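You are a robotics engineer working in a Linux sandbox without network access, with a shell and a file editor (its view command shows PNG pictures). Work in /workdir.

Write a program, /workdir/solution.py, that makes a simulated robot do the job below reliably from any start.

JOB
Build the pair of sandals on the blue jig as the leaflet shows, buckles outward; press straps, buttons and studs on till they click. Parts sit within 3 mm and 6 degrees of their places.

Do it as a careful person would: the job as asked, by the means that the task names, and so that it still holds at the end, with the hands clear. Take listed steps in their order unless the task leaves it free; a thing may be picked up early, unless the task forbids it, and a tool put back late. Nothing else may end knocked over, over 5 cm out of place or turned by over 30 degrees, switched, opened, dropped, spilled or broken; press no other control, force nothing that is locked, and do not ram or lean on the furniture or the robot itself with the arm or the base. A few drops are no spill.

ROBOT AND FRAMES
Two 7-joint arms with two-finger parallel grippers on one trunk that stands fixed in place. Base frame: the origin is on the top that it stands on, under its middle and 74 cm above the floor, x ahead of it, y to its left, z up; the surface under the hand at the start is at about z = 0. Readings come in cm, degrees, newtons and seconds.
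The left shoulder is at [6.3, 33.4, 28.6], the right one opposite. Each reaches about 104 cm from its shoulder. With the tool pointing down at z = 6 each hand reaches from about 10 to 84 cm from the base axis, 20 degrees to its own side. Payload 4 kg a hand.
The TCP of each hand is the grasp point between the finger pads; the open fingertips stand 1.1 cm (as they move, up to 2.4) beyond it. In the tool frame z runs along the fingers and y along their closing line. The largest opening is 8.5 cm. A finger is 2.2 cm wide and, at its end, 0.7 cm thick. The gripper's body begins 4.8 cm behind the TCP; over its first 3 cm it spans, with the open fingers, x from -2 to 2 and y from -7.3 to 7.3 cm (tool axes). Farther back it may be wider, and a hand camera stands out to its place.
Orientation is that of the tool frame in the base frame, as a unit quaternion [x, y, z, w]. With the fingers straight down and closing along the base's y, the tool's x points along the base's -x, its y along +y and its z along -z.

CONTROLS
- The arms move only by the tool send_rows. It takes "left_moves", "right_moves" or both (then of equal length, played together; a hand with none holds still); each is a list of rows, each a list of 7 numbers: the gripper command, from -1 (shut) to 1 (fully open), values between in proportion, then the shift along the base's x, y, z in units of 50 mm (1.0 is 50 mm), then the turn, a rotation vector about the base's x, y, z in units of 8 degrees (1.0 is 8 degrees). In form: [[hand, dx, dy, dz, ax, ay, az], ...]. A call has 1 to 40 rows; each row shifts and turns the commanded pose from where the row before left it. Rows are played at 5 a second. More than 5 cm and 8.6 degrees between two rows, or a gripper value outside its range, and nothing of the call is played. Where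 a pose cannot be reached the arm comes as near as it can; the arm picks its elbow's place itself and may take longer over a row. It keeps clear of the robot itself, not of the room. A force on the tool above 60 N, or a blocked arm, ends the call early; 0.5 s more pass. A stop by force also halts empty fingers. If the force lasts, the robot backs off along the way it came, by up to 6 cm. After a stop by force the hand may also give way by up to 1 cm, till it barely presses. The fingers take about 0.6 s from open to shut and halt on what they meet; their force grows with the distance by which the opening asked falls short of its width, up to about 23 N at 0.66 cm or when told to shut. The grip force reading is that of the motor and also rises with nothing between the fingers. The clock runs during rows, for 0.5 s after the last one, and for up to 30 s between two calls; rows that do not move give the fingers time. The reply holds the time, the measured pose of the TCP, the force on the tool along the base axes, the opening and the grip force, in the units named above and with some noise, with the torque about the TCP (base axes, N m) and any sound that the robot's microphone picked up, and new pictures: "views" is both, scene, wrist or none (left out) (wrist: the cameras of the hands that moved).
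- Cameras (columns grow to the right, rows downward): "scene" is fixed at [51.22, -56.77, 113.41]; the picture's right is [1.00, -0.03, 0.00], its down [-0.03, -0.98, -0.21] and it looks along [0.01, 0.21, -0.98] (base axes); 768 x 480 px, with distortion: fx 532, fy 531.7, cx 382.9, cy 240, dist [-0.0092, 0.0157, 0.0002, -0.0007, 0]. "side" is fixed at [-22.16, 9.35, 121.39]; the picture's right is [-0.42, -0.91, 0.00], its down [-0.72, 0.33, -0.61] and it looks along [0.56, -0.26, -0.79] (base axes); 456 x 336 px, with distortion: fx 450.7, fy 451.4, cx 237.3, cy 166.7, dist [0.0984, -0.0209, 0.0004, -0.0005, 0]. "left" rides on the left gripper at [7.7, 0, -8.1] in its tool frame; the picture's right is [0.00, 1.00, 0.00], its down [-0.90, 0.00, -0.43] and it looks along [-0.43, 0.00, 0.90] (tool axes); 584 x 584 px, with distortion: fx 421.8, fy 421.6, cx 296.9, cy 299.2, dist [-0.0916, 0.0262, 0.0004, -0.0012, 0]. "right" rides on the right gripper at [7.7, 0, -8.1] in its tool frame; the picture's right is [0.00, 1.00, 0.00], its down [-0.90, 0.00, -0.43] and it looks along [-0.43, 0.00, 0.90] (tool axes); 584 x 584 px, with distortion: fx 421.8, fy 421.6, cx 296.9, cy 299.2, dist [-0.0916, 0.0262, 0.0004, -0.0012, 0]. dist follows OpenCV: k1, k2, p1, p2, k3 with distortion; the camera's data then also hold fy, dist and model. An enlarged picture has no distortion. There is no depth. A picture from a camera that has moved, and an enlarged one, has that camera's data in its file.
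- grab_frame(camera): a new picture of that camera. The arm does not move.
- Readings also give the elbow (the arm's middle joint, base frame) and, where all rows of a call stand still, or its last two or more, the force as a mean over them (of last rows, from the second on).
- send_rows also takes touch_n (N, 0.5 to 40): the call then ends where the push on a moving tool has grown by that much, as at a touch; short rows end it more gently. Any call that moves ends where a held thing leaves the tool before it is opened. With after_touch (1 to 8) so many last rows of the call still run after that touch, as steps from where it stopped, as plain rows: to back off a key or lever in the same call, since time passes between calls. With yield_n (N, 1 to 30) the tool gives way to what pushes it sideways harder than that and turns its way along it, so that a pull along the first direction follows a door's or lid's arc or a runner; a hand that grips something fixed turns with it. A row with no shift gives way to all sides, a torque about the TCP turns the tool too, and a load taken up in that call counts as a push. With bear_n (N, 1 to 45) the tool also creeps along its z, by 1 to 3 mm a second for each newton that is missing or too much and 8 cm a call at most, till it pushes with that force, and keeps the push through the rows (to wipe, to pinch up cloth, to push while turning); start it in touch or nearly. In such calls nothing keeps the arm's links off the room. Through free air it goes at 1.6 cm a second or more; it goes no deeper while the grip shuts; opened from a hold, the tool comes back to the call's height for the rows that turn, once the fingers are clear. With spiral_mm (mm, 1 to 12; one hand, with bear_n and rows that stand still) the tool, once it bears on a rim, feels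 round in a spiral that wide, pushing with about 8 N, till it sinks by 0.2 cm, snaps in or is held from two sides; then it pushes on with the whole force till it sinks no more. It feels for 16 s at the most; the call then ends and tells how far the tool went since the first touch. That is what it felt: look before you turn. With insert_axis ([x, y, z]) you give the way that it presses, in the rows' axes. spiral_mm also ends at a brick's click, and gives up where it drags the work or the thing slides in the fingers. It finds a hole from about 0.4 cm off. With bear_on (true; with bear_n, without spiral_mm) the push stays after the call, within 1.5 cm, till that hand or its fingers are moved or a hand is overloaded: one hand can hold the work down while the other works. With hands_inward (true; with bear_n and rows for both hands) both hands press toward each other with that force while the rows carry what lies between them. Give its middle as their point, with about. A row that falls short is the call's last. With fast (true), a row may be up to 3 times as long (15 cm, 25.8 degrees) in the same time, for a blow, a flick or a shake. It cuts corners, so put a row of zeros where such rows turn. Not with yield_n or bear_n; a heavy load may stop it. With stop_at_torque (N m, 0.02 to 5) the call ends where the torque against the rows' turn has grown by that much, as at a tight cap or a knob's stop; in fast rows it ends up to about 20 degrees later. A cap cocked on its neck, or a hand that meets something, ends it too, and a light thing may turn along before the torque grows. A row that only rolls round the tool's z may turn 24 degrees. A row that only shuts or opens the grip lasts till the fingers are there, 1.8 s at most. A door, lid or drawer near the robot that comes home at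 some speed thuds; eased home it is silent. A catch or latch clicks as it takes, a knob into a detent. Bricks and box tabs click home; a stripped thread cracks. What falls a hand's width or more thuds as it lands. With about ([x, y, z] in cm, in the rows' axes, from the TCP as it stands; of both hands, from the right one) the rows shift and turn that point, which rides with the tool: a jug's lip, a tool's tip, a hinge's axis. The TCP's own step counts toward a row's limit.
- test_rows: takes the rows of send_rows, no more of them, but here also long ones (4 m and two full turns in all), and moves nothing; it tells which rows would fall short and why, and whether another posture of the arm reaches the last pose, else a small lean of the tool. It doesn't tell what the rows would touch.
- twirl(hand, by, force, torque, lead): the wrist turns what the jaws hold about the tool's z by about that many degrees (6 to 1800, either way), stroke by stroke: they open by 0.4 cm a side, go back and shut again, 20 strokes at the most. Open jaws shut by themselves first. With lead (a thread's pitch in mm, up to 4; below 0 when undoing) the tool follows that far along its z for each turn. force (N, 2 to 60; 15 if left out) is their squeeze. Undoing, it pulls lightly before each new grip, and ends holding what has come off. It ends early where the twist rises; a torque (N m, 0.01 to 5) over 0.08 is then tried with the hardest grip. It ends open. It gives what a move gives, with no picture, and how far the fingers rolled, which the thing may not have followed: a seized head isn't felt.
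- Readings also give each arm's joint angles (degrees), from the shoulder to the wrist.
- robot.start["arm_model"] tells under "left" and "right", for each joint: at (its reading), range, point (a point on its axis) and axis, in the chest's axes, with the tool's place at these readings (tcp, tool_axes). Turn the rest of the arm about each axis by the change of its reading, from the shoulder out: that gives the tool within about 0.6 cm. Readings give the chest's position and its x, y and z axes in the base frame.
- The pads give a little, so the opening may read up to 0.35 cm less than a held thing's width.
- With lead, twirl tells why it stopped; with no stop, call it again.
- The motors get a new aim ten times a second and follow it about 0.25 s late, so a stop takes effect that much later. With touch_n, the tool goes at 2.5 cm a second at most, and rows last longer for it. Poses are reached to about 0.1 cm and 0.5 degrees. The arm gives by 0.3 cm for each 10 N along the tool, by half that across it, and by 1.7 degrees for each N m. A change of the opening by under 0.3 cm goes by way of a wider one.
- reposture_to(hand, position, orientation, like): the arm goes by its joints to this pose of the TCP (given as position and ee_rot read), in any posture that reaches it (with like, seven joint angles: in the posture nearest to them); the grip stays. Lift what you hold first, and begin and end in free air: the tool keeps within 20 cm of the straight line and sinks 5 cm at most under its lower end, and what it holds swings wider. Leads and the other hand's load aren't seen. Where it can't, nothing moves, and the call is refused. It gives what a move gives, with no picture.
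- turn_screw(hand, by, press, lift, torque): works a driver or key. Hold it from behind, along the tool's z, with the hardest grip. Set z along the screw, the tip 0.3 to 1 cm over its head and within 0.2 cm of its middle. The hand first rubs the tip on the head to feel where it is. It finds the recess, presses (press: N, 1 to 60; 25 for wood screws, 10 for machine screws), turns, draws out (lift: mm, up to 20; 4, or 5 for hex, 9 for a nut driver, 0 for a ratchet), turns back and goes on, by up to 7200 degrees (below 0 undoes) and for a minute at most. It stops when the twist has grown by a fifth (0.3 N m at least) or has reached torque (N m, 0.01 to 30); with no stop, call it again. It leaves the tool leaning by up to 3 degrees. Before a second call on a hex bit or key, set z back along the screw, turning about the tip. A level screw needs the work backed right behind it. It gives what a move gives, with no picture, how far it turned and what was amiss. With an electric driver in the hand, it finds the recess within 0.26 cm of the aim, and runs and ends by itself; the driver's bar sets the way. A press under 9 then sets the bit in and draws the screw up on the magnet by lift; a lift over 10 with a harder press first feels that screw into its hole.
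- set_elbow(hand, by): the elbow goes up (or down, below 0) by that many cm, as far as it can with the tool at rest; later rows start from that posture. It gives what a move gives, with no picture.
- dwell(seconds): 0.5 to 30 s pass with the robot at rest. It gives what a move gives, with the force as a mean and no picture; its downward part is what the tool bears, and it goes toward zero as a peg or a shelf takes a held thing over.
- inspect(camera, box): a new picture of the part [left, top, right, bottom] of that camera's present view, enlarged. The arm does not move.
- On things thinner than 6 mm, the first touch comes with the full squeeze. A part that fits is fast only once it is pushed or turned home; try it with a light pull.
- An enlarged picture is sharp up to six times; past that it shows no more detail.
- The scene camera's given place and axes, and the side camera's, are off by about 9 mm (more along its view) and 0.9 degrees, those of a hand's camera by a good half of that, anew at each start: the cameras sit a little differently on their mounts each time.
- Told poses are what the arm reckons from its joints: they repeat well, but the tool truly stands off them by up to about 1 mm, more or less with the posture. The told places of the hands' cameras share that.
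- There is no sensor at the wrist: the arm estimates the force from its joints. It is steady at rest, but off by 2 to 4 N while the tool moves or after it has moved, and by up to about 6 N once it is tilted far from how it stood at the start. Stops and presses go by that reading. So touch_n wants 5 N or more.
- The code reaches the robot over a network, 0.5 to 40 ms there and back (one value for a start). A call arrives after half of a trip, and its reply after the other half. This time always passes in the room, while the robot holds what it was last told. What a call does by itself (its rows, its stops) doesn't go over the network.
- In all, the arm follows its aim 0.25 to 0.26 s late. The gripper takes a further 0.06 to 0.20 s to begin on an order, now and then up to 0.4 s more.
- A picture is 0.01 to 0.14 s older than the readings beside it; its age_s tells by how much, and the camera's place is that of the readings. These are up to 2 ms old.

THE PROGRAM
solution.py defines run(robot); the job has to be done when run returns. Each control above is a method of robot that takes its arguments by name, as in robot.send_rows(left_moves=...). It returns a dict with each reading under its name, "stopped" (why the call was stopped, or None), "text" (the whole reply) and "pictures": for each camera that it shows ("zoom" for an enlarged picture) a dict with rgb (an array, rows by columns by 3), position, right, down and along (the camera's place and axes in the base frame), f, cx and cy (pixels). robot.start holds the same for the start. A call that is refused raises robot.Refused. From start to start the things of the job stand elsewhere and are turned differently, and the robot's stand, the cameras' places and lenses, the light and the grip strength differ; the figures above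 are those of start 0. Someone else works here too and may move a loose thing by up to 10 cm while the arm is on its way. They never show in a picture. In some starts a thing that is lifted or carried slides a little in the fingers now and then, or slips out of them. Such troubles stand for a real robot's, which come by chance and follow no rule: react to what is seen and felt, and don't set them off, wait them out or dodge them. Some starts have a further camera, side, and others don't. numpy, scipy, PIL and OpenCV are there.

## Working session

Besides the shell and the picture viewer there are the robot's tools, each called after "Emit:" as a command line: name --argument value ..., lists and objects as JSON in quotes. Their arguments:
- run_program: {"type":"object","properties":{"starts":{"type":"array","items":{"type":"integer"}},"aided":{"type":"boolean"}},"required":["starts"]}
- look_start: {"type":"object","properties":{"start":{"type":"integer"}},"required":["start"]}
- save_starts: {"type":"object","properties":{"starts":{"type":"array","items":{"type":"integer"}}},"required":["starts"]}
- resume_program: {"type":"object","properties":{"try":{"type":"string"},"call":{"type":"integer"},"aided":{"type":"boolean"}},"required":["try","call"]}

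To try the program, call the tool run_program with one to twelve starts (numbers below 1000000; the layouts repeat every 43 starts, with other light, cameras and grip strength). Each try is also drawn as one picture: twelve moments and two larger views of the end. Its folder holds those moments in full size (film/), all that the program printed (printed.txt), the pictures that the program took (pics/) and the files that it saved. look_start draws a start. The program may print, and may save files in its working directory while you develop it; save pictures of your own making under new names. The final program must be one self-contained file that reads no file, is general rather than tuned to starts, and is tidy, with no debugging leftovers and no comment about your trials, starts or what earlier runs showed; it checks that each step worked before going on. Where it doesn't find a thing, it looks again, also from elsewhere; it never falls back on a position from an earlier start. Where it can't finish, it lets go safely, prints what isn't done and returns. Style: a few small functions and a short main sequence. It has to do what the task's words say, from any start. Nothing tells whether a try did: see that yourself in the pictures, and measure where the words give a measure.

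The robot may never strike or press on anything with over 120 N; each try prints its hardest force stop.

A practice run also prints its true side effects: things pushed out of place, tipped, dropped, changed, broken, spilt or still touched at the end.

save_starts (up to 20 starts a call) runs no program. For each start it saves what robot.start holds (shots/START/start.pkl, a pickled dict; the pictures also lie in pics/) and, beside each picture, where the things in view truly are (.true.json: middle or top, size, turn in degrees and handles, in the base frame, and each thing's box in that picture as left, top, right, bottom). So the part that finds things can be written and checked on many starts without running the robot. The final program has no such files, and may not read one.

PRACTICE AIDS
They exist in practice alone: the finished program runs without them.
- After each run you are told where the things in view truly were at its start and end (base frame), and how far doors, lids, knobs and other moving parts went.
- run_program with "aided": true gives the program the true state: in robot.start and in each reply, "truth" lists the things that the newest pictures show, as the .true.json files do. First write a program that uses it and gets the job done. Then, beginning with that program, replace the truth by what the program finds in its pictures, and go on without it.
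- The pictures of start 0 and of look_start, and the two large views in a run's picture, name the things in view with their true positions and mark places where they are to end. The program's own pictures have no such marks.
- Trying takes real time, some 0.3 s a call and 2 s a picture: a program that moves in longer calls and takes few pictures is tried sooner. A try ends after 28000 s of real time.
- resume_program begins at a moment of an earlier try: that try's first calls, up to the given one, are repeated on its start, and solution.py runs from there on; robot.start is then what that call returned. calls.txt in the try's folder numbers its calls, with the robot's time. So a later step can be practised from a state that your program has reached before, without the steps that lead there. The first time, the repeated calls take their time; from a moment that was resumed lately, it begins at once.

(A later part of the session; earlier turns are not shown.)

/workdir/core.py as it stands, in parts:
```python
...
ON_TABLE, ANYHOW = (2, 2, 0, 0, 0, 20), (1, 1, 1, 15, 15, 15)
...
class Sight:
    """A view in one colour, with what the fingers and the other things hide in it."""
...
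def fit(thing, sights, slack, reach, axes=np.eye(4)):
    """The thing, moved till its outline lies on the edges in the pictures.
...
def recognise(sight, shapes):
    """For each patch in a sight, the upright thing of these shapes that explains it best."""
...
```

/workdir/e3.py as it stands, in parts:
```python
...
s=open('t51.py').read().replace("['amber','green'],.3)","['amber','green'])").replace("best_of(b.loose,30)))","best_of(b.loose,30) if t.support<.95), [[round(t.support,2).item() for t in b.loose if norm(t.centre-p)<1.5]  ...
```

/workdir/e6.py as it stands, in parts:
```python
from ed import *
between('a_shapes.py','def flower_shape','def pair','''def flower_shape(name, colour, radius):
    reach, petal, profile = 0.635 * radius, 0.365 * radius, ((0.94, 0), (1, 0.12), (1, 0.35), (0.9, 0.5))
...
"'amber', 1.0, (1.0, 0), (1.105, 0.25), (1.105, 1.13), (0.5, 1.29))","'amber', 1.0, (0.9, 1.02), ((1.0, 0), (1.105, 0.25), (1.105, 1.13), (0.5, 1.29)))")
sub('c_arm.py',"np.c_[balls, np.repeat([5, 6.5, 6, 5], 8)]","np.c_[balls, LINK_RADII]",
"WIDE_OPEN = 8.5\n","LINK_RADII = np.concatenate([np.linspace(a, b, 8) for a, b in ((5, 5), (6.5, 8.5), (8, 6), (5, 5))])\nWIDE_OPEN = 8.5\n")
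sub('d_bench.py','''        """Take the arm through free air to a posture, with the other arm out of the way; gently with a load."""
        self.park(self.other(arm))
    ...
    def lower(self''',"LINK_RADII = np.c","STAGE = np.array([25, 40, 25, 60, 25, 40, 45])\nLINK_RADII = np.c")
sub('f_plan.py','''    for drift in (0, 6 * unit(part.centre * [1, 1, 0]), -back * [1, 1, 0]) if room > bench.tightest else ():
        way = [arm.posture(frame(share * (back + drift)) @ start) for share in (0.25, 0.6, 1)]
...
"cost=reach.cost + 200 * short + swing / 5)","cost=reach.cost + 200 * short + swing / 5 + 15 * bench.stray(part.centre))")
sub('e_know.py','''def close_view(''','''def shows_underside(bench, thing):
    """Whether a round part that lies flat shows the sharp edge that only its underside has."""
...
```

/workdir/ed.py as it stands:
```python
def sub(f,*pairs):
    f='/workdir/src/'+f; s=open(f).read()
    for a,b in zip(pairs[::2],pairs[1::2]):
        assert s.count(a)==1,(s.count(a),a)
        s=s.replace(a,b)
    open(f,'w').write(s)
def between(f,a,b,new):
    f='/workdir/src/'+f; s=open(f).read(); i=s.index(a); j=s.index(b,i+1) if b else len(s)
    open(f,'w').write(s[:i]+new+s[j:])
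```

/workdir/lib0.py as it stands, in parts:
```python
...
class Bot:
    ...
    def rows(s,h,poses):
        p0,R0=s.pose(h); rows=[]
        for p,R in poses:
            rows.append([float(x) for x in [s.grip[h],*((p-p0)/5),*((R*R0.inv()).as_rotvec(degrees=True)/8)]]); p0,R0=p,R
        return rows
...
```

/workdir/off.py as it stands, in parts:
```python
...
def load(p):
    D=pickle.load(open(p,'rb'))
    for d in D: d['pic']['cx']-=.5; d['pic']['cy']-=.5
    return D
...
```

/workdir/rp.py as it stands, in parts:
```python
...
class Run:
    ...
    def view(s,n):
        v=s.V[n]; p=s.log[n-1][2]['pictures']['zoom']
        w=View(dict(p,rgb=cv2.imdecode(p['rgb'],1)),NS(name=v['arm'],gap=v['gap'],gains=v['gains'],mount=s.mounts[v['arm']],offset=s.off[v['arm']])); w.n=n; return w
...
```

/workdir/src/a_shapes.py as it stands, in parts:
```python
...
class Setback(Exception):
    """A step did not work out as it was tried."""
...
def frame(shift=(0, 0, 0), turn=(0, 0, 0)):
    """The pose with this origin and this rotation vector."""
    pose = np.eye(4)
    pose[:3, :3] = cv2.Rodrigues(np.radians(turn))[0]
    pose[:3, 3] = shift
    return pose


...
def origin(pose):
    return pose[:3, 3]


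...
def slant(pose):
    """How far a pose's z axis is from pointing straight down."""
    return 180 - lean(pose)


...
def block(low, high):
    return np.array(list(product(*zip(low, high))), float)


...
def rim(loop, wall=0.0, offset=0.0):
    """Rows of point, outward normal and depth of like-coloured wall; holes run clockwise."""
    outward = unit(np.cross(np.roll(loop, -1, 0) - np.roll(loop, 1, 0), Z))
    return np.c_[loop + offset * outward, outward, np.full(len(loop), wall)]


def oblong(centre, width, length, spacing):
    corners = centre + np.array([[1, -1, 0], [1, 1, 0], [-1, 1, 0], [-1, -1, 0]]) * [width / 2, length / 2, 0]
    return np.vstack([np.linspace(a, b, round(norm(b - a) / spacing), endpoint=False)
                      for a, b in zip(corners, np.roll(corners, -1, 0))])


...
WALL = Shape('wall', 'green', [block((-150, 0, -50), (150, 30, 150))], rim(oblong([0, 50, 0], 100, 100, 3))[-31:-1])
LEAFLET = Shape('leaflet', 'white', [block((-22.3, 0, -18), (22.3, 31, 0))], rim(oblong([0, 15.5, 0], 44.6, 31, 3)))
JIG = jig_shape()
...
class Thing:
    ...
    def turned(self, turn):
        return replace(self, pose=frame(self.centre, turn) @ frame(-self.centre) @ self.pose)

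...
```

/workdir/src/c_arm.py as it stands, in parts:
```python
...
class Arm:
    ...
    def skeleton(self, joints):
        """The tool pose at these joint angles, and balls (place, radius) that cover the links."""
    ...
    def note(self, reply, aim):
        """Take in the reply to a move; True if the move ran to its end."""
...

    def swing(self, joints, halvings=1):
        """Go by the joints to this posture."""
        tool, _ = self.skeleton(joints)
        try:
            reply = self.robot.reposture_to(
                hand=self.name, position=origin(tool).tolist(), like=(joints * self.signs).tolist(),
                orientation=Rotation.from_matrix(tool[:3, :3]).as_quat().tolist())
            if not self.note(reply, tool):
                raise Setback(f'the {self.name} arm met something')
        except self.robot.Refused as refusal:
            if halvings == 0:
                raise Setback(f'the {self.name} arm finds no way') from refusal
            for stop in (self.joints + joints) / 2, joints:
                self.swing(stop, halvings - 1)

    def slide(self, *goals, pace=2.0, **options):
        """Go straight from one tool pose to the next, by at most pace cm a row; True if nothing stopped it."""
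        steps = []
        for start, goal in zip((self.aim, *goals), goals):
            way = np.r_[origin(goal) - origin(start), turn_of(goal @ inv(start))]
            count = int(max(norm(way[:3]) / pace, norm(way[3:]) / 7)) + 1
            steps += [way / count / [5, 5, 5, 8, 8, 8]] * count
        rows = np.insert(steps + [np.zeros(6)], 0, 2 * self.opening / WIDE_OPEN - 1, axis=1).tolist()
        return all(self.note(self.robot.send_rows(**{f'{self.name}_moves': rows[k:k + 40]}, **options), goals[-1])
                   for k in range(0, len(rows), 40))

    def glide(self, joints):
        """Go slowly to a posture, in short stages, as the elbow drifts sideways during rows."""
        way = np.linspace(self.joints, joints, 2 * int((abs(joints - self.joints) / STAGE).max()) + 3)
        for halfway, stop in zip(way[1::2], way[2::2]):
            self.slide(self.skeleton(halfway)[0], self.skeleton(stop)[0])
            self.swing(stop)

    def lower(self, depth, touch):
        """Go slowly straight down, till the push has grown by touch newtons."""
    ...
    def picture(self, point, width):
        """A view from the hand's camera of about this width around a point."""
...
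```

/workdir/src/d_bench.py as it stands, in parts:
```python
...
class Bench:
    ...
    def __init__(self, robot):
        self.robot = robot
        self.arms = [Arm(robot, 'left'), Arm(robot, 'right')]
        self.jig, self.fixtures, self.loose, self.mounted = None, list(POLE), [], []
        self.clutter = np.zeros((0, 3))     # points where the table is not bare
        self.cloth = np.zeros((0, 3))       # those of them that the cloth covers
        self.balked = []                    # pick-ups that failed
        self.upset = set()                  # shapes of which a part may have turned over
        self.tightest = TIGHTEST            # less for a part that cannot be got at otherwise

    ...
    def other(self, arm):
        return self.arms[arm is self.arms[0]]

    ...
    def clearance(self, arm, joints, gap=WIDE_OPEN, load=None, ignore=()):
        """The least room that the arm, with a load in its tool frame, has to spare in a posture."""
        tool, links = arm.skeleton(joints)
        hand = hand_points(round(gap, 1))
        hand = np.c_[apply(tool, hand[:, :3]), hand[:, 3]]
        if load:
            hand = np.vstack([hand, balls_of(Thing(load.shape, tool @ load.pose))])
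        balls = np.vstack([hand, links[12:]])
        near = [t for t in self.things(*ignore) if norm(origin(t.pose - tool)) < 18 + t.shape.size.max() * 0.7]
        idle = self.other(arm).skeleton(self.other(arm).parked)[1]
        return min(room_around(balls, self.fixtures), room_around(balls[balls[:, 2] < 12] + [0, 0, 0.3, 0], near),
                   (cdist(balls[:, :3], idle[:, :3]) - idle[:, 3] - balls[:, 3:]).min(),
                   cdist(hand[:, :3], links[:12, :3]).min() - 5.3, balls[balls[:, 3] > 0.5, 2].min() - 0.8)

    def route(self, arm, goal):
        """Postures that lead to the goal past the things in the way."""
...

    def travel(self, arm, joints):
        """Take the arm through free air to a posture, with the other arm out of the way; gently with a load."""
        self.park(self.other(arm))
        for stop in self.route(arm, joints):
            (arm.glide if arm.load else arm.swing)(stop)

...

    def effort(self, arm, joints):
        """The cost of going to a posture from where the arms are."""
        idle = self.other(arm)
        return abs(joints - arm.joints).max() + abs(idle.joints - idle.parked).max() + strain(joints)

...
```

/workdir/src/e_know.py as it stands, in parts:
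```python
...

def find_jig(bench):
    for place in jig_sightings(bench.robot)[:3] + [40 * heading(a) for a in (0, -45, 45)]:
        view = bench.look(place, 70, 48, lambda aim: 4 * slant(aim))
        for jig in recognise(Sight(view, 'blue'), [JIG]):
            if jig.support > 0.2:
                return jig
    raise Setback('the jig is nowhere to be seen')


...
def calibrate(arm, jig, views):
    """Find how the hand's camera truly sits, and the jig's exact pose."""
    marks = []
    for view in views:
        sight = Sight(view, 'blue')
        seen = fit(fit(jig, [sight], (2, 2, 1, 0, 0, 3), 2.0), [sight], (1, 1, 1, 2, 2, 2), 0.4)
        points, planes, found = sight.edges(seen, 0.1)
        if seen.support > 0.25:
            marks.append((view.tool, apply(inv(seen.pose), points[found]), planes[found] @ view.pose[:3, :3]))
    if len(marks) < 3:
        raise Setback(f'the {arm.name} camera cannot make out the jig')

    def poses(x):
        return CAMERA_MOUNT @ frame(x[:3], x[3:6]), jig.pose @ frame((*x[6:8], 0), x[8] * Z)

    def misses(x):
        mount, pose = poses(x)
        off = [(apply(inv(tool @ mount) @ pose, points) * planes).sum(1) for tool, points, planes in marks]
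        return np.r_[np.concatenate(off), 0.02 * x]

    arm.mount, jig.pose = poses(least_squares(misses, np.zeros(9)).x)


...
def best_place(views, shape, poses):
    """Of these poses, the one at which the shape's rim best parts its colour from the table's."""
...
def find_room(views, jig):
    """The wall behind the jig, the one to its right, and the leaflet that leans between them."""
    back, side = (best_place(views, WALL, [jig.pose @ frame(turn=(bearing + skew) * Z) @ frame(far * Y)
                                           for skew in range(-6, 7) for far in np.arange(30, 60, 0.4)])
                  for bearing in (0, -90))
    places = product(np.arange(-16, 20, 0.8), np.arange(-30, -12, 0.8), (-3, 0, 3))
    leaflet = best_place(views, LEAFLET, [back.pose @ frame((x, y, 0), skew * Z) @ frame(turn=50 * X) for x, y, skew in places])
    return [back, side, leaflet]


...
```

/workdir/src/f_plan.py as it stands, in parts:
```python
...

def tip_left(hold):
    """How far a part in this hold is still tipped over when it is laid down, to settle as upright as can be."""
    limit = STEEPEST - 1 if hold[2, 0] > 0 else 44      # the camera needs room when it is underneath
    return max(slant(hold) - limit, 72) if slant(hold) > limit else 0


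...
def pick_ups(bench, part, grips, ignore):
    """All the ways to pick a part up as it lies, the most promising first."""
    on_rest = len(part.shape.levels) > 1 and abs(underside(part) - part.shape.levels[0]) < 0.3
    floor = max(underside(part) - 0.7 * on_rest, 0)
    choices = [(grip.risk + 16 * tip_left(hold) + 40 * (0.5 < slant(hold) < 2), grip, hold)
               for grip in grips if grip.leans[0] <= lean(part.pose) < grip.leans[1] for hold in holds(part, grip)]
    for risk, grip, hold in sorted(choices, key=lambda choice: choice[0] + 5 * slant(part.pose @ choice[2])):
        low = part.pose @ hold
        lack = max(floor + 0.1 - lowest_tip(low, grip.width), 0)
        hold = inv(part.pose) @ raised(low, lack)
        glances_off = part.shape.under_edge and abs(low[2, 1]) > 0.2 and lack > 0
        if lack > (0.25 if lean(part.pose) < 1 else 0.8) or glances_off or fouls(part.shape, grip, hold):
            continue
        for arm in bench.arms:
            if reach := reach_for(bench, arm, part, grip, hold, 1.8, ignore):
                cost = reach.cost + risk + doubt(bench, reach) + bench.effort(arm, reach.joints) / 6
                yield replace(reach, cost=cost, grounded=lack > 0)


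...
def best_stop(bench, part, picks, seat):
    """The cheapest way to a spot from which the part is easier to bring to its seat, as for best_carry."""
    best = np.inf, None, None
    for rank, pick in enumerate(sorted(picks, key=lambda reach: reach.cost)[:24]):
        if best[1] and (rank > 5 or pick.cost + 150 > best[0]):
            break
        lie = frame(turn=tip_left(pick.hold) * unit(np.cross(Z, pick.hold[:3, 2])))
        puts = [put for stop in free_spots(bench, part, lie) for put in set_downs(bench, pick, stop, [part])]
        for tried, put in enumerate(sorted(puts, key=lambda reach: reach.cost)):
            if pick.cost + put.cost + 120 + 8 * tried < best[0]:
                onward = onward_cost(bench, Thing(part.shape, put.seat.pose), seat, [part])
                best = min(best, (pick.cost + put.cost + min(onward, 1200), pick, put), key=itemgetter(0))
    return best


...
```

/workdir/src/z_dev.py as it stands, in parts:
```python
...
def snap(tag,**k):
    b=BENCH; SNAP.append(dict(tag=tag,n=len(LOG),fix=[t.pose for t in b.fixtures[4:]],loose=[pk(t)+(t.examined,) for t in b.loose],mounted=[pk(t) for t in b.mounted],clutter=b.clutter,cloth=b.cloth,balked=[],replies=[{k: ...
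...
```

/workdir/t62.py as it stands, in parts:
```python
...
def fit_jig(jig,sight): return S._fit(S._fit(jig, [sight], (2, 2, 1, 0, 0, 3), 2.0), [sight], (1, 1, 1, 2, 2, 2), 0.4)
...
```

```bash
cd /workdir && cp -r src src_018 && cat t62.py t65.py rp.py sn.py && cat sim.py mc.py
```

```text
from rp import *
seen=set(); out=[]
def fit_jig(jig,sight): return S._fit(S._fit(jig, [sight], (2, 2, 1, 0, 0, 3), 2.0), [sight], (1, 1, 1, 2, 2, 2), 0.4)
for d in sorted(glob.glob('runs/01[5-8]_*'))[::-1]:
    s=d[14:]
    if s in seen: continue
    seen.add(s); r=Run(d[5:]); r.mounts={h:CAMERA_MOUNT for h in r.mounts}; v=r.view(min(r.V)); si=Sight(v,'blue')
    for j in S._recognise(si,[JIG]):
        cal=[f['b'][2] for f in r.fits if f['who']=='calibrate'][1::2]
        out.append('%s %.2f %s c%.2f'%(s,j.support,np.array([fit_jig(j.turned(a*Z),si).support for a in (0,90,180,270)]),min(cal)))
print('; '.join(out))
from sn import *
from scipy.optimize import minimize
seen=set()
def score(views,J,x,eps):
    W,Ln,inc=x[3:6]; rims=rim(oblong([0,15.5,0],44.6,31,1.5)); P=rims[:,:3]*[W/44.6,Ln/31,1]
    pose=J@frame((x[0],x[1],x[6]),x[2]*Z)@frame(turn=inc*X); s=0
    for v in views:
        a,b=(sample(v.channel('white'),v.project(apply(pose,P+eps*k*rims[:,3:6]))) for k in(-1,1))
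        s+=np.nansum(np.clip(a-b,-.15,.15))
    return -s+ (x[6]-.3)**2
for d in sorted(glob.glob('runs/01[5-8]_*'))[::-1]:
    SN=pickle.load(open(d+'/snap.pkl','rb')) if os.path.exists(d+'/snap.pkl') else []
    if not SN or d[14:] in seen: continue
    seen.add(d[14:]); s=SN[0]; J=s['mounted'][0][1]; r=Run(d[5:]); views=[r.view(n) for n in sorted(r.V)[:7]]
    F=inv(J)@s['fix'][2]; best=None
    for Ln in (30,34,38):
        x=np.r_[F[0,3],F[1,3],0,43,Ln,60,.3]
        for eps in (1.5,.7,.35):
            o=minimize(lambda x:score(views,J,x,eps),x,method='Nelder-Mead',options=dict(initial_simplex=np.vstack([x,x+np.eye(7)*eps*1.5]),maxfev=300)); x=o.x
        if best is None or o.fun<best.fun: best=o
    print(d[14:],best.x.round(1),round(best.fun),end='; ')
import os,pickle,glob,cv2,numpy as np,io,contextlib
import solution as S
from solution import *
from mont import mont
class Stop(BaseException): pass
class Replay:
    replay=1
    class Refused(Exception): pass
    def __init__(s,name,upto=1e9):
        s.start,s.log=pickle.load(open(glob.glob(f'runs/{name}/log.pkl')[0],'rb')); s.i=0; s.upto=upto; s.png=sorted(glob.glob(f'runs/{name}/pics/*zoom.png'),key=lambda f:int(f.split('/')[-1].split('_')[0]))
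    def __getattr__(s,name):
        def call(**kw):
            if s.i>=min(len(s.log),s.upto): raise Stop
            n,k,r=s.log[s.i]; s.i+=1
            if n!=name: print('DIVERGED at',s.i,n,name); raise Stop
            if isinstance(r,str): raise s.Refused(r)
            return dict(r,pictures={c:dict(p,rgb=cv2.imread(s.png.pop(0))[...,::-1].copy() if s.png else cv2.imdecode(p['rgb'],1)) for c,p in r['pictures'].items()})
        return call
def replay(name,upto=1e9,quiet=True):
    S.NPIC[0]=0
    with contextlib.redirect_stdout(io.StringIO()) if quiet else contextlib.nullcontext():
        try: S.run(Replay(name,upto))
        except Stop: pass
def img(v): return np.clip(v.rgb[...,::-1]*255,0,255).astype(np.uint8).copy()
def draw(im,v,th,col=(0,255,0),label=None,others=()):
    for u in v.project(Sight(v,th.shape.colour,others).contour(th)[0]): cv2.circle(im,tuple(np.round(u).astype(int).tolist()),0 if v.scale(th.centre)<25 else 1,col,-1)
    if label: cv2.putText(im,label,tuple((v.project(th.centre)+[-20,-10]).astype(int).tolist()),0,.4,(0,255,255))
    return im
def truth(s):
    import reach; return reach.truth(s)

from types import SimpleNamespace as NS
NAME={s.name:s for s in PARTS+[JIG]+[v for v in vars(S).values() if isinstance(v,Shape)]}
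def up(t): return Thing(NAME[t[0]],t[1],t[2])
class Run:
    def __init__(s,name):
        s.dir=glob.glob(f'runs/{name}')[0]; s.start,s.log=pickle.load(open(s.dir+'/log.pkl','rb')); V,s.fits,s.mounts=pickle.load(open(s.dir+'/fits.pkl','rb')); s.V={v['n']:v for v in V}
        s.off={h:np.array(s.start[h+'_position'])-origin(View(s.start['pictures'][h]).tool) for h in s.mounts}
        if os.path.exists(s.dir+'/m2.pkl'): s.mounts=pickle.load(open(s.dir+'/m2.pkl','rb'))
    def view(s,n):
        v=s.V[n]; p=s.log[n-1][2]['pictures']['zoom']
        w=View(dict(p,rgb=cv2.imdecode(p['rgb'],1)),NS(name=v['arm'],gap=v['gap'],gains=v['gains'],mount=s.mounts[v['arm']],offset=s.off[v['arm']])); w.n=n; return w
    def sights(s,f): return [Sight(s.view(n),NAME[f['a'][0]].colour,[up(t) for t in o if t[0] in NAME]) for n,o in f['sights']]
    def show(s,n,prior=False,crop=1):
        v=s.view(n); im=img(v); k=0
        for f in s.fits:
            if f['n']!=n: continue
            si=s.sights(f)[-1]
            for th,col in ((f['a'],(0,0,255)),(f['b'],[(0,255,0),(255,0,0)][k%2]))[not prior:]:
                for u in v.project(si.contour(up(th))[0]): cv2.circle(im,tuple(np.round(u).astype(int).tolist()),1,col,-1)
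            k+=1; cv2.putText(im,'%s %s %.2f'%(f['who'],f['b'][0],f['b'][2]),(60,20*k),0,.65,(0,255,255),2)
        cv2.putText(im,str(n),(2,20),0,.65,(0,255,255),2)
        return im
if __name__=='__main__':
    import sys
    r=Run(sys.argv[1]); ns=list(map(int,sys.argv[2:])); mont([r.show(n,True) for n in ns],'v/m.png',min(len(ns),4),400 if len(ns)>2 else 584)
from rp import *
def restore(name,k=-1,n=None):
    d='runs/'+name.replace('_','_start'); SN=pickle.load(open(d+'/snap.pkl','rb')); s=SN[k] if n is None else [x for x in SN if x['n']>=n][0]
    class R: Refused=KeyError; start=pickle.load(open(d+'/log.pkl','rb'))[0]
    b=Bench(R); b.fixtures+=[Thing(sh,p) for sh,p in zip((WALL,WALL,LEAFLET),s['fix'])]
    b.loose=[replace(up(t),examined=t[3]) for t in s['loose']]; b.mounted=[up(t) for t in s['mounted']]; b.jig=b.mounted[0]; b.clutter=s['clutter']; b.balked=s['balked']; b.cloth=s.get('cloth',b.cloth)
    for a,r in zip(b.arms,s['replies']): a.reply=r
    part=b.loose[s['part']]; seats=seats_of(b.jig,0)+seats_of(b.jig,1)
    for st in seats:
        if st.base.thing: st.thing=next((t for t in b.mounted if t.shape is st.shape and norm(origin(t.pose-st.pose))<1.5),None)
    seat=min((x for x in seats if x.shape is part.shape and x.base.thing),key=lambda x:norm(origin(x.pose-s['seat'])))
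    return b,part,seat
"""kinematic stand-in for the robot: renders the models, to shake out plain bugs and test the planner"""
import sys,time,pickle,json
import solution as S
from solution import *
from reach import truth
J=pickle.load(open('jigs.pkl','rb'))
NAME={s.name:s for s in PARTS}
def parts(s):
    out=[]
    for t in truth(s):
        n=t['name'].replace('sandal ','').replace('flower button','yellow button').replace('strap stud','yellow stud'); sh=NAME[n]
        T=frame([*t['centre'][:2],sh.levels[0]],t['yaw']*Z) if 'yaw' in t else None
        if T is None: T=frame([*t['centre'][:2],sh.levels[0]],[v for k,v in t.items() if 'turn' in k][0]*Z)
        c=sh.centre*[1,1,0]+(0 if sh.buckle is None else .14*np.sign(sh.buckle[0])*X)
        out.append(Thing(sh,T@frame(-c),1))
    return out
def bench_of(s):
    class R: Refused=KeyError; start=pickle.load(open(f'shots/{s}/start.pkl','rb'))
    b=Bench(R); b.jig=Thing(JIG,frame([*J[s][:2],0],J[s][2]*Z)); b.mounted=[b.jig]; F=b.jig.pose
    b.fixtures+=[Thing(WALL,F@frame(45.5*Y)),Thing(WALL,F@frame(turn=-90*Z)@frame(45.5*Y)),Thing(LEAFLET,F@frame([2,25,0],50*X))]
    b.loose=parts(s); return b
if __name__=='__main__':
  for s in map(int,sys.argv[1:]):
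    b=bench_of(s); out=[]; t0=time.time()
    for seats in zip(seats_of(b.jig,0),seats_of(b.jig,1)):
        for seat in seats:
            c=[t for t in b.loose if t.shape is seat.shape]
            if c:
                part=min(c,key=lambda t:norm(t.centre-origin(seat.pose))); nm=''.join(w[:2] for w in part.shape.name.split()); t=time.time()
                try:
                    pick,put=S._pc(b,part,seat); st=put.seat
                    if st.base is None or pick.cost+put.cost>330: out.append('%s %s t%d c%d+%d%s'%(nm,pick.arm.name[0],slant(pick.low)+.5,pick.cost,put.cost,'' if st.base else ' RELAY'))
                except Setback: out.append(nm+' FAIL %s'%part.centre[:2])
                if time.time()-t>8: out[-1:]=[''.join(out[-1:])+' (%ds)'%(time.time()-t)]
                b.loose.remove(part)
            seat.thing=Thing(seat.shape,seat.pose); b.mounted.append(seat.thing)
    print(s,'%ds'%(time.time()-t0),'; '.join(out),flush=True)
from sim import *
from types import SimpleNamespace as NS
import cProfile
B={s:bench_of(s) for s in range(30)}
sh=np.array([[6,33],[6,-33]])
STR=[*HEEL_STRAPS,*ARCHES]
def setq(a,q):
    T=a.skeleton(q)[0]; a.reply=dict(a.reply); a.reply.update({a.name+'_joint angles':q*a.signs,a.name+'_position':origin(T),a.name+'_ee_rot':Rotation.from_matrix(T[:3,:3]).as_quat()}); a.aim=T
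Arm.swing=lambda a,q,h=1: setq(a,q)
Arm.slide=lambda a,*g,**k: True
Arm.picture=lambda a,p,w: NS(arm=a,tool=a.tool,pose=a.tool@a.mount)
def free(b,t,gap=1.0):
    P=balls_of(t); P[:,2]=.5
    return (room_around(P,b.things(t))>gap and room_around(P,b.fixtures[:1])>1.5 and room_around(P,b.fixtures[4:])>3 and cdist(P[:,:2],sh).min()>6.5 and 9<cdist([t.centre[:2]],sh).min()<89
       and apply(inv(b.jig.pose),t.centre)[1]>-30)
def make(k):
    rng=np.random.default_rng(k); b=bench_of(k%30)
    st=[t for t in b.loose if t.shape in STR]
    if k>=30:
      for t,i in zip(st,rng.permutation(6)):
        c=t.centre*[1,1,0]; t.shape=STR[i]; t.pose=frame(c,rng.uniform(0,360)*Z)@frame(-t.shape.centre*[1,1,0])
    for shp in PARTS:
        for _ in range((2 if shp in(CUSHION,LARGE_FLOWER,SMALL_FLOWER) else 1)-sum(t.shape is shp for t in b.loose)):
            while True:
                t=Thing(shp,b.jig.pose@frame((rng.uniform(5,39),rng.uniform(-28,24),0),rng.uniform(0,360)*Z),1)
                if free(b,t,2): b.loose.append(t); break
    for t in b.loose:
        if t.shape.period<=60: t.pose=t.pose@frame(turn=rng.uniform(0,60)*Z)
    if k>=60:
      for t in rng.choice(b.loose,6,replace=False):
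        old=t.pose
        for _ in range(50):
            t.pose=frame(rng.uniform(3,10)*heading(rng.uniform(0,360))-old[2,3]*Z)@old@frame(turn=rng.uniform(-15,15)*Z)
            if free(b,t,.7): break
        else: t.pose=old
    return b
def play(k,stop=None):
    b=make(k); out=[]; t0=time.process_time()
    try:
        fx=b.fixtures; b.fixtures=fx[:4]; survey_views(b); b.fixtures=fx
        for a in b.arms: b.choose_berth(a)
        for a in b.arms: jig_views(b,a)
    except Setback as e: out.append('KNOW '+str(e)); b.fixtures=fx
    for seats in zip(seats_of(b.jig,0),seats_of(b.jig,1)):
        for seat in seats:
            part=min([t for t in b.loose if t.shape is seat.shape],key=lambda t:norm(t.centre-origin(seat.pose))); nm=part.shape.name; t1=time.process_time(); ev=[]; put=None
            if nm==stop: return b,part,seat
            for hop in range(4):
                try:
                    v=close_view(b,part); close_view(b,part,v)
                    pick,put=S._pc(b,part,seat)
                    if pick is None: raise Setback('neither')
                    a=pick.arm
                    try: b.travel(a,pick.joints)
                    except Setback: b.balked.append(pick); raise
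                    a.reply[a.name+'_finger_gap']=pick.grip.width; a.load=Thing(part.shape,inv(pick.hold)); b.loose.remove(part)
                    try: b.travel(a,put.joints)
                    finally: a.load=None; b.loose.append(part); a.reply[a.name+'_finger_gap']=8.5
                    if put.seat is not seat or pick.cost+put.cost>650: ev.append('%s%s t%d c%d+%d'%('' if put.seat is seat else 'R:',a.name[0],slant(pick.low)+.5,pick.cost,put.cost))
                    if put.seat is seat: break
                    part.pose=put.seat.pose
                except Setback as e:
                    ev.append(str(e)[:26])
                    if 'neither' in str(e) or 'look' in str(e): ev.append('FAIL %s'%part.centre[:2].round()); break
            else: ev.append('FAIL')
            if time.process_time()-t1>12: ev.append('%ds'%(time.process_time()-t1))
            if ev and (VERB or len(ev)>1): out.append(''.join(w[:3] for w in nm.split())+' '+','.join(ev))
            b.loose.remove(part); seat.thing=Thing(seat.shape,seat.pose); b.mounted.append(seat.thing)
    if out: print(k,'%ds'%(time.process_time()-t0),'; '.join(out),flush=True)
VERB=len(sys.argv)>3
if __name__=='__main__':
  for k in range(int(sys.argv[1]),int(sys.argv[2])): play(k)
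```

```bash
cd /workdir && cat ev.py lg.sh sh2.py t40.py t43.py why.py; ls runs | tail -30; df -h . | tail -1
```

```text
import re,sys,glob
def ab(n): return ''.join(w[:3] for w in n.split())
for d in sorted(glob.glob('runs/%s*'%sys.argv[1].replace('_','_start'))):
    G=[]; 
    for l in open(d+'/log.txt'):
        m=re.match(r'(NO)?PLAN ([a-z ]+?) \[(.*?)\] \[(.*?)\]',l)
        if m:
            import numpy as np
            r=np.radians(np.array(m[4].split(),float)); ln=round(np.degrees(np.arccos(np.cos(r[0])*np.cos(r[1]))))
            if not G or G[-1][0]!=ab(m[2]) or G[-1][-1]=='ok': G.append([ab(m[2])])
            G[-1].append(('NO' if m[1] else 'R' if 'RELAY' in l else 'H')+(str(ln) if ln else ''))
        elif G:
            for k,v in (('! DROP','d'),('slipped','S'),('missed','M'),('no longer','G'),('no free way','W'),('finds no way','W'),('met some','MET'),('leant','LEANT'),('does not','X'),('no room','NR'),('WRONG','WRONG'),('Not done','FAIL'),('PRESS AG','PA'),('Traceback','TIME'),(' MISS #','m'),(' OK #','ok')):
                if k in l: G[-1].append(v)
    print(d[14:],'; '.join(' '.join(g).replace('d S','D') for g in G if g[1:] not in(['H','ok'],['R','H','ok'])))
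# sh lg.sh run 'pattern' before after max [all]
if [ -n "$6" ]; then F='XXXX'; else F='^   #'; fi
grep -vE "$F" runs/$(echo $1 | sed 's/_/_start/')/log.txt | sed -E 's/ +/ /g; s/\[ /[/g; s/ \]/]/g; s/\[-?0\. -?0\. (-?[0-9.]+)\]/y\1/g' | grep -B${3:-0} -A${4:-0} -m${5:-99} -E "$2" | cut -c1-150
from rp import *
import sys
ims=[];R={}
for a in sys.argv[1:]:
    if '_' in a: r=R.setdefault(a,None) or Run(a.replace('_','_start')); continue
    ims.append(r.show(int(a),True))
mont(ims,'v/m.png',min(len(ims),4),400)
from rp import *
import sys
def where(name,pt,lo=0,hi=1e9,w=14,maxn=4):
    r=Run(name.replace('_','_start')); ims=[]
    for n in sorted(r.V):
        if not lo<=n<=hi: continue
        v=r.view(n); u=v.project(np.array(pt,float))
        if apply(inv(v.pose),pt)[2]>1 and (0<u).all() and (u<v.rgb.shape[0]).all():
            h=int(v.scale(pt)*w/2); im=cv2.getRectSubPix(img(v),(2*h,2*h),tuple(u.tolist())); im=cv2.resize(im,(400,400)); cv2.putText(im,'%d s%.1f %s'%(n,v.scale(pt),u.round()),(2,20),0,.65,(0,255,255),2); ims.append(im)
    return ims[:maxn]
if __name__=='__main__':
    a=where('016_26',[32.3,44.6,0.6],0,330); b=where('016_2',[20.5,6.3,0.6],0,60)
    print(len(a),len(b)); mont(a+b,'v/m.png',4,400)
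    r=Run('016_start2')
    for n in 257,289:
        f=[f for f in r.fits if f['n']==n][-1]; print([(t[0],t[1][:3,3].round(1),round(t[2],2)) for t in f['sights'][0][1] if 'strap' in t[0]])
from sn import *
from why import why,parts_of
CASES=(('016_28',[2.56,-44.48,2]),('016_24',[92.63,-35.08,2]),('016_23',[18.96,-40.77,2]),('016_28',[0.75,24.3,2]),('016_9',[-4.57,25.5,2]),('016_24',[59.8,32,1]),('016_9',[15.26,-10.16,1]),('016_2',[103.6,-37.4,1]),('016_14',[32.89,28.91,1]),('016_20',[40.48,-19.5,1]))
def case(name,pt):
    SN=pickle.load(open('runs/'+name.replace('_','_start')+'/snap.pkl','rb'))
    k=min(range(len(SN)),key=lambda i:norm(SN[i]['loose'][SN[i]['part']][1][:2,3]-pt[:2]))
    b,part,seat=restore(name,k)
    for a in b.arms: b.choose_berth(a)
    return b,part,seat
if __name__=='__main__':
  for c in CASES[:5]:
    b,part,seat=case(*c); why(b,part); print([ps(inv(b.jig.pose)@f.pose) for f in b.fixtures[4:6]])
  st=b.robot.start; print([j for j in st['arm_model']['left']['range']])
from mc import *
def parts_of(b,arm,q,gap=WIDE_OPEN,load=None,ignore=()):
    tool,links=arm.skeleton(q); hand=hand_points(round(gap,1)); hand=np.c_[apply(tool,hand[:,:3]),hand[:,3]]
    if load: hand=np.vstack([hand,balls_of(Thing(load.shape,tool@load.pose))])
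    balls=np.vstack([hand,links[12:]]); o=b.other(arm); idle=o.skeleton(o.parked)[1]
    r=[(room_around(hand,[t]),'h-'+t.shape.name) for t in b.fixtures]+[(room_around(links[12:],[t]),'l-'+t.shape.name) for t in b.fixtures]+[(room_around(balls+[0,0,.3,0],[t]),t.shape.name) for t in b.things(*ignore)]
    r+=[((cdist(balls[:,:3],idle[:,:3])-idle[:,3]-balls[:,3:]).min(),'idle'),(cdist(hand[:,:3],links[:12,:3]).min()-5.5,'self'),(balls[balls[:,3]>.5,2].min()-.8,'table')]
    return '%.1f %s'%min(r)
def why(b,part):
    print(part.shape.name,ps(part.pose)); out=[]
    for arm in b.arms:
      for grip in part.shape.grips:
        for hold in holds(part,grip):
            low=part.pose@hold; q=arm.posture(low)
            if q is not None: out.append('%s g%d t%d %s%s'%(arm.name[0],grip.angle,slant(low)+.5,parts_of(b,arm,q,grip.width+PLAY,ignore=[part]),' OK' if reach_for(b,arm,part,grip,hold,1.8,[part]) else ''))
    out.sort(key=lambda s:-float(s.split()[3])); print('  ',len(out),'; '.join(out[:8]))
_r=Bench.route
def route(b,arm,goal):
    try: return _r(b,arm,goal)
    except Setback:
        print('ROUTE',arm.name,arm.joints.round(),parts_of(b,arm,arm.joints,arm.gap,arm.load),goal.round(),parts_of(b,arm,goal,arm.gap,arm.load),[a.berth for a in b.arms]); print('   ',[parts_of(b,arm,q,arm.gap,arm.load) for q in np.linspace(arm.joints,goal,8)]); raise
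if "R" in sys.argv: Bench.route=route; sys.argv.remove("R")
_l=Bench.look
def look(b,point,width,distance,dislike,arms=None):
    try: return _l(b,point,width,distance,dislike,arms)
    except Setback: print('LOOK',point,width,distance,[a.name for a in arms or []]); raise
Bench.look=look
if __name__=='__main__':
    for a in sys.argv[1:]:
        if ':' in a: k,n=a.split(':'); why(*play(int(k),n)[:2])
        else: play(int(a))
016_start16
016_start2
016_start20
016_start23
016_start24
016_start26
016_start27
016_start28
016_start6
016_start9
017_start1
017_start12
017_start14
017_start2
017_start21
017_start26
017_start28
017_start5
018_start1
018_start10
018_start11
018_start12
018_start13
018_start14
018_start2
018_start21
018_start26
018_start4
018_start5
018_start8
/dev/vda        252G  8.7G   73G  11% /
```

```bash
cd /workdir && grep -n -m8 -B2 -A2 -E "force on the tool|blocked|REFUSED" runs/018_start2/log.txt | cut -c1-330 | head -30; python3 ev.py 018
```

```text
790-  see #787 #789 yellow stud (0.36) -> heel cushion [33.03 12.36  0.66] [ 89.4 -12.8 129.6] 0.36 cpu 1.9
791-   #790 t1420 repo r p[28.31 17.75 22.6 ] F[-2. -0.  1.] gap 8.48 [ 72  49  -2  50  14  96 -12] 
792:   #791 t1423 repo r p[ 75.3  -16.07  16.1 ] F[ -3.   8. -11.] gap 8.56 [ 24  62   1  35  24  80 -47] stopped (right hand): the arm was blocked; the commanded pose is now the measured one
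793:   #792 t1425 repo r p[ 76.64 -16.27  15.81] F[-5.  2. -2.] gap 8.56 [ 21  60   0  40  20  73 -32] stopped (right hand): the arm was blocked (hand on something outside); the commanded pose is now the measured one
794:   #793 t1426 repo r p[ 74.64 -17.81  14.71] F[-11.   1.  -3.] gap 8.63 [ 21  51  -1  62  26  54 -45] stopped (right hand): the arm was blocked (hand on something outside); the commanded pose is now the measured one
795:   #794 t1429 repo r p[ 76.97 -17.46  15.3 ] F[-2.  3.  0.] gap 8.60 [ 17  55  -3  50  18  61 -16] stopped (right hand): the arm was blocked (hand on something outside); the commanded pose is now the measured one
796:   #795 t1430 repo r p[ 75.75 -18.99  15.45] F[-4.  2. -1.] gap 8.60 [ 15  48  -3  66  19  47 -12] stopped (right hand): the arm was blocked (hand on something outside); the commanded pose is now the measured one
797:   #796 t1433 repo r p[ 75.75 -20.14  16.69] F[-3.  1. -2.] gap 8.53 [10 46 -4 68  9 43 15] stopped (right hand): the arm was blocked (hand on something outside); the commanded pose is now the measured one
798:   #797 t1436 repo r p[ 72.71 -20.5   13.74] F[-3.  1. -1.] gap 8.56 [ 17  46  -2  75  29  42 -32] stopped (right hand): the force on the tool passed its limit at 64 N (the readings are from after the stop); the commanded pose is now the measured one
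799:   #798 t1438 repo r p[ 72.23 -20.41  15.14] F[-4.  3.  0.] gap 8.60 [ 14  42  -2  79  19  37 -43] stopped (right hand): the force on the tool passed its limit at 68 N (the readings are from after the stop); the commanded pose is now the measured one
800-   #799 t1440 repo r p[ 71.44 -20.65  15.4 ] F[-5.  3. -0.] gap 8.60 [  8  39  -3  87   2  26 -34] stopped (right hand): the force on the tool passed its limit at 72 N (the readings are from after the stop); the commanded pose is now the measured one
801-   #800 t1441 repo r p[ 73.82 -18.66  14.47] F[-4.  4. -0.] gap 8.56 [ 13  45  -2  76  10  36 -35] stopped (right hand): the force on the tool passed its limit at 69 N (the readings are from after the stop); the commanded pose is now the measured one
1 heecus H D H ok FAIL; rigtoestr H D R90 R91 R91 R91; rigtoestr R118 D R118 R90 H ok; smaflo R D NO NO NO FAIL; yelbut H D; yelbut H D R92 H ok; yelstu H D R180 R179 R179 R179 R179 R179 R179 R179 R179 R180 TIME
10 lefmidstr H D R92 H ok; leftoestr H D; rigtoestr H D; leftoestr R90 H ok FAIL; larflo H D H m m m m m m m ok; grestu H D R179 R177 R178 R91 H ok
11 
12 rigmidstr R D NO90 NO90 NO90 FAIL; rigtoestr H D; leftoestr H D R90 H ok; rigtoestr R91 D R89 H ok; smaflo H D R178 R90 H ok
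13 lefheestr H D; righeestr H D R90 R90 H ok; lefheestr R86 M R81 M R88 D R180 R90 H ok; lefmidstr H D R90 R86 H ok; larflo H D R177 R90 H ok; smaflo H D R H ok FAIL; grebut H D NO95 R93 H ok; yelstu H D R180 R179 R179 R178 R179 R178 R179 R179 R178 R179 TIME
14 righeestr H D R83 H ok; larflo H D R177 R90 R177 FAIL; smaflo H D NO178 NO179 NO179 FAIL; yelbut H D R177 R177 H ok
2 lefsol H S R11 H ok; rigfoo H D H ok; leftoestr H D R90 H ok; larflo R D R18 H ok; smaflo R D NO NO NO FAIL; yelbut H G FAIL; grestu H D H ok
21 lefsol H D H S R11 H ok; heecus H D H ok; lefheestr H G R H ok; lefmidstr H D H ok; leftoestr R H S; leftoestr R90 D R91 R91 R90 R90 H ok; larflo H D H ok; larflo R177 G R178 R90 H ok; grebut H S R177 R172 R176 R124 R89 H ok; yelstu H D; yelstu R90 H ok
26 lefsol H S H D H ok; rigsol H S R12 H ok; rigfoo H S H D H ok; leffoo H D H ok; lefmidstr H D; lefmidstr R90 H ok; yelbut H D; grebut H G H ok; yelbut H D R180 R90 H ok; grestu H D R180 R178 R178 R179 R179 R180 R179 R178 R179 TIME
4 righeestr R D; righeestr R81 R90 R90 H ok; rigmidstr H D H ok; smaflo H D H ok; yelbut H D R93 R90 H ok; grebut H D R92 H ok; yelstu H D R179; yelstu R179 R91 H ok
5 rigfoo H S H ok; rigtoestr H D R71 H ok; larflo H D R178 M H ok; larflo R178 M R178 G R178 LEANT R178 R90 H ok; yelbut H D R180 R92 H ok; grestu H D R179 R179 R178 R178 R176 R179 R177 R179 R180 S R180 R179 R178 R179 R178 TIME
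8 lefheestr H D; lefheestr R90 R90 H ok; lefmidstr H D R90 R90 H ok; smaflo R D R179 M R179 R180 R90 R180 R90 R180 R179 R179 R90 H ok; yelbut H D; grebut H D R91 H ok; yelbut NO117 R117 M NO120 NO117 FAIL; yelstu H D H ok
```

```bash
cd /workdir && cat z_exp.py; cat > p1.py <<'EOF'
from ed import *
sub('a_shapes.py',"[block((-22.3, 0, -18), (22.3, 31, 0))], rim(oblong([0, 15.5, 0], 44.6, 31, 3)))","[block((-21.6, 0, -14), (21.6, 30.5, 0.4))], rim(oblong([0, 14.85, 0], 42, 29.7, 3)))")
sub('e_know.py' if 'def find_jig' in open('src/e_know.py').read() else 'd_bench.py',
'''def find_jig(bench):
''','''def fit_jig(jig, sight):
    """The jig as one view shows it, allowing for a camera that sits askew."""
    return fit(fit(jig, [sight], (2, 2, 1, 0, 0, 3), 2.0), [sight], (1, 1, 1, 2, 2, 2), 0.4)


def find_jig(bench):
''',
'''        for jig in recognise(Sight(view, 'blue'), [JIG]):
            if jig.support > 0.2:
                return jig
''','''        for guess in recognise(Sight(view, 'blue'), [JIG]):
            sight = Sight(view.arm.picture(guess.centre, 34), 'blue')
            jig = max((guess.turned(a * Z) for a in range(0, 360, 90)), key=lambda jig: fit_jig(jig, sight).support)
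            if fit_jig(jig, sight).support > 0.4:
                return fit(jig, [sight], ON_TABLE, 1.0)
''',
"seen = fit(fit(jig, [sight], (2, 2, 1, 0, 0, 3), 2.0), [sight], (1, 1, 1, 2, 2, 2), 0.4)","seen = fit_jig(jig, sight)",
'''    places = product(np.arange(-16, 20, 0.8), np.arange(-30, -12, 0.8), (-3, 0, 3))
    leaflet = best_place(views, LEAFLET, [back.pose @ frame((x, y, 0), skew * Z) @ frame(turn=50 * X) for x, y, skew in places])
    return [back, side, leaflet]
''','''    feet = product(np.arange(-18, 22, 0.8), np.arange(15, 31, 0.8), range(-6, 7, 2))
    poses = [jig.pose @ frame((x, y, 0.2), skew * Z) @ frame(turn=62 * X) for x, y, skew in feet]
    return [back, side, best_place(views, LEAFLET, poses)]
''')
between('c_arm.py','    def swing(self','    def slide(self','''    def swing(self, joints, halvings=1):
        """Go by the joints to this posture; True if nothing stopped it."""
        tool, _ = self.skeleton(joints)
        try:
            reply = self.robot.reposture_to(
                hand=self.name, position=origin(tool).tolist(), like=(joints * self.signs).tolist(),
                orientation=Rotation.from_matrix(tool[:3, :3]).as_quat().tolist())
        except self.robot.Refused as refusal:
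            if halvings == 0:
                raise Setback(f'the {self.name} arm finds no way') from refusal
            return all(self.swing(stop, halvings - 1) for stop in ((self.joints + joints) / 2, joints))
        return self.note(reply, tool)

''')
sub('c_arm.py','''            self.swing(stop)

    def lower''','''            if self.reply['stopped'] or not self.swing(stop):
                return False
        return True

    def lower''','"""Go slowly to a posture, in short stages, as the elbow drifts sideways during rows."""','"""Like swing, but slowly; in short stages, as the elbow drifts sideways during rows."""')
between('d_bench.py','    def travel(self','    def effort(','''    def follow_route(self, arm, goal):
        """Go to a posture, gently with a load. From anything unseen, back off and keep away."""
        for stop in self.route(arm, goal):
            start = arm.joints
            if not (arm.glide if arm.load else arm.swing)(stop):
                self.bumps.append(origin(arm.tool))
                arm.swing(start)
                raise Setback(f'the {arm.name} arm met something')

    def travel(self, arm, joints):
        """Take the arm through free air to a posture, with the other arm out of the way."""
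        self.park(self.other(arm))
        self.follow_route(arm, joints)

    def park(self, arm):
        if abs(arm.joints - arm.parked).max() > 8:
            self.follow_route(arm, arm.parked)

''')
sub('d_bench.py','''        self.balked = []  ''','''        self.bumps = []                     # where the tool was when an arm met something
        self.balked = []  ''',
'''balls[balls[:, 3] > 0.5, 2].min() - 0.8)''','''balls[balls[:, 3] > 0.5, 2].min() - 0.8,
                   *(-0.3 for bump in self.bumps if norm(origin(tool) - bump) < 10))''')
sub('f_plan.py','def tip_left(hold):','def tip_left(shape, hold):',
"    return max(slant(hold) - limit, 72) if slant(hold) > limit else 0","    least = 89 if shape.period == 30 else 72            # a round part would rock over onto its crown\n    return max(slant(hold) - limit, least) if slant(hold) > limit else 0",
"16 * tip_left(hold)","16 * tip_left(part.shape, hold)","tip_left(pick.hold)","tip_left(part.shape, pick.hold)")
EOF
python3 p1.py && sh build.sh && sed -i 's/frame(\[2,25,0\],50\*X)/frame([-8+s*7%21,18.8+s*3%7,0.2],62*X)/' sim.py && cat > t66.py <<'EOF'
from sn import *
import time
seen=set()
for d in sorted(glob.glob('runs/01[5-8]_*'))[::-1]:
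    SN=pickle.load(open(d+'/snap.pkl','rb')) if os.path.exists(d+'/snap.pkl') else []
    if not SN or d[14:] in seen: continue
    seen.add(d[14:]); s=SN[0]; J=s['mounted'][0][1]; r=Run(d[5:]); views=[r.view(n) for n in sorted(r.V)[1:7]]
    t=time.time(); F=inv(J)@find_room(views,Thing(JIG,J))[2].pose
    print(d[14:],F[:2,3].round(1),round(np.degrees(np.arctan2(F[1,0],F[0,0]))),end='; ')
print(time.time()-t)
EOF
python3 t66.py; python3 t65.py
```

```text
def top_view(bench,thing):
    return bench.look(thing.centre, thing.shape.size[0]+2, 19, lambda aim: 600*norm(np.cross(aim[:3,2],thing.pose[:3,2])))
def true_tilt(part):
    T=[x for x in LOG[-1][2].get('truth') or [] if 'tilt' in x and 'centre' in x and norm(np.array(x['centre'])-part.centre)<1.3 and x['name'].split()[-1]==part.shape.name.split()[-1]]
    return T[0]['tilt'] if T else None
def flip(t): t.pose=t.pose@frame(t.shape.size[2]*Z,180*X)
def _run(robot):
    global DROP; DROP=0
    bench=Bench(robot); get_to_know(bench)
    for shape in [CUSHION,LARGE_FLOWER,SMALL_FLOWER,BUTTONS[0],STUDS[0]]:
        flipping=True
        try:
          for k in range(8):
            part=locate(bench,[shape]); tilt=true_tilt(part)
            if abs(part.pose[2,2])>0.7:
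                v=top_view(bench,part); s=bench.sight(v,part); t2=true_tilt(part); tilt=tilt if t2 is None else t2
                FITS.append(dict(who='top',a=pk(part),b=pk(_fit(part,[s],ON_TABLE,0.3)),sights=[(v.n,s.others)],n=v.n,tilt=tilt))
                if tilt is not None and (tilt>90)!=(lean(part.pose)>90): flip(part)
                if lean(part.pose)<6: part.pose=part.leaning(0).pose
                print('TOP #%d'%v.n,shape.name,tilt,round(lean(part.pose)))
                if lean(part.pose)>90: flipping=False
                elif not flipping or k>4: break
            else: print('SIDE',shape.name,tilt,round(lean(part.pose)))
            if flipping: flip(part)
            try: carry(bench,part,None)
            except Setback as e: print('Setback:',e)
        except (Setback,KeyError) as e: print('Not done',shape.name,e)
    for arm in bench.arms: bench.park(arm)
8 [ 2.  24.6] -2; 5 [-1.2 25.4] 0; 4 [-1.2 24.6] 2; 26 [ 2.  24.6] -2; 21 [ 2.  24.6] 0; 2 [ 8.4 19. ] 0; 14 [ 0.4 25.4] 2; 13 [-0.4 25.4] 0; 12 [-0.4 25.4] 0; 10 [ 0.4 24.6] 0; 1 [ 1.2 25.4] -2; 28 [ 0.4 25.4] 0; 9 [ 2.  24.6] 0; 6 [11.6 24.6] -2; 27 [ 2.8 23.8] 2; 24 [11.6 21.4] -2; 23 [-7.6 23.8] 2; 20 [-0.4 25.4] 0; 16 [ 2.8 25.4] 0; 15 [-0.4 25.4] 0; 7 [ 2.  23.8] 4; 3 [ 2.  24.6] 0; 0 [ 1.2 23.8] 4; 0.7785120010375977
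8 [ 2.4 24.4 -2.5 42.1 28.3 63.   0.1] -24; 5 [-1.  25.7  0.9 42.3 30.3 61.5  0.2] -21; 4 [-0.7 24.3  2.2 42.1 28.2 63.   0.2] -26; 26 [ 2.4 24.9 -1.2 42.3 29.3 64.3 -0.2] -24; 21 [ 2.3 24.3  1.6 42.1 29.7 61.4  0.1] -22; 2 [ 8.7 18.8  0.4 41.8 30.4 62.8  0.3] -26; 14 [ 0.7 25.6  1.4 42.2 30.8 61.   0.1] -20; 13 [-0.1 25.4  0.3 42.2 29.8 61.1  0.3] -20; 12 [-0.  25.8 -0.2 42.  29.6 62.8  0.3] -24; 10 [ 0.2 24.6 -0.3 42.2 29.3 62.8  0. ] -24; 1 [ 0.8 25.6 -1.6 42.1 30.2 62.4  0.2] -24; 28 [-0.  25.7  0.2 41.8 29.4 62.8  0.3] -24; 9 [ 2.  24.3 -0.9 42.  27.8 61.9  0.3] -25; 6 [12.  24.8 -1.2 42.  31.3 62.6  0.2] -21; 27 [ 2.9 23.8  1.7 42.1 28.5 62.4  0.3] -22; 24 [12.5 21.  -1.4 44.1 27.6 62.6  0.3] -21; 23 [-7.5 23.8  1.4 42.1 27.7 62.4  0.3] -25; 20 [-0.1 25.6 -0.1 41.9 30.2 62.8  0.2] -22; 16 [ 3.  25.2  1.4 41.7 29.9 61.2  0.3] -23; 15 [-0.1 25.7 -0.1 41.7 30.3 63.   0.2] -23; 7 [ 2.2 24.1  3.9 41.8 25.6 64.7  0.2] -24; 3 [ 2.1 24.9 -0.5 42.2 30.1 61.9  0.1] -23; 0 [ 1.4 23.8  3.5 41.8 28.  62.2  0.2] -26; 
```

```bash
cd /workdir && (python3 mc.py 0 60 > mc.txt 2>&1 &) ; sh lg.sh 018_2 'PLAN yellow button' 4 14 1 all
```

```text
 see #711 #713 yellow button (0.18) -> heel cushion [33.75 13.11 0.34] [87.7 25.4 -50.2] 0.33 cpu 3.1
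 #714 t1283 repo r p[25.49 0.24 17.71] F[-1. 3. 0.] gap 8.53 [42 18 0 116 -30 47 -24] 
 #716 t1286 repo r p[22.3 -5.2 15.48] F[-1. 0. 1.] gap 8.53 [26 14 0 142 -70 38 -80] 
 see #715 #717 yellow button (0.00) -> yellow button [20.43 6.21 -0.] y3. 1.00 cpu 0.2
PLAN yellow button [20.43 6.21 -0.] y3. 1.0 right tilt 0 cost 292 11 home cpu 2.9
 #718 t1294 repo r p[20.42 6.17 13.26] F[-3. -0. 1.] gap 8.53 [70 27 0 107 0 46 -82] 
 #719 t1298 send r p[20.44 6.16 4.56] F[-2. 0. 0.] gap 2.28 
 fit #720 pick_up yellow button [0.04 -0.01 0.] y-1.1 0.40
 #721 t1299 send r p[20.44 6.16 4.56] F[-1. 0. -0.] gap 3.16 
 #722 t1301 send r p[20.45 6.23 13.31] F[-1. 1. -0.] gap 3.16 
 #723 t1302 send r p[20.42 6.15 13.3] F[-2. 1. 0.] gap 8.53 
Setback: the yellow button is no longer where it was.
 #724 t1304 repo r p[26.13 2.52 18.19] F[-1. -0. -2.] gap 8.53 [47 24 0 104 -21 58 -65] 
 #726 t1308 repo r p[24.15 -6.15 14.3] F[-2. 1. -1.] gap 8.53 [15 25 0 138 -67 48 -99] 
 see #725 #727 yellow button (1.00) -> yellow button [20.45 6.22 0.] y-1.3 0.63 cpu 4.8
 #728 t1317 repo r p[20.26 8.54 33.13] F[-2. 0. -1.] gap 8.53 [76 26 0 70 7 95 -135] 
 #730 t1320 repo r p[40.44 10.3 17.01] F[-2. -1. -0.] gap 8.53 [41 58 0 46 -20 100 -126] 
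 #732 t1322 repo r p[30.36 18.6 17.95] F[-1. 0. 0.] gap 8.53 [72 62 1 34 13 107 -97] 
 see #731 #733 heel cushion (0.38) -> heel cushion [33.96 13.23 0.19] [79.8 -3.3 -49.5] 0.46 cpu 2.5
```

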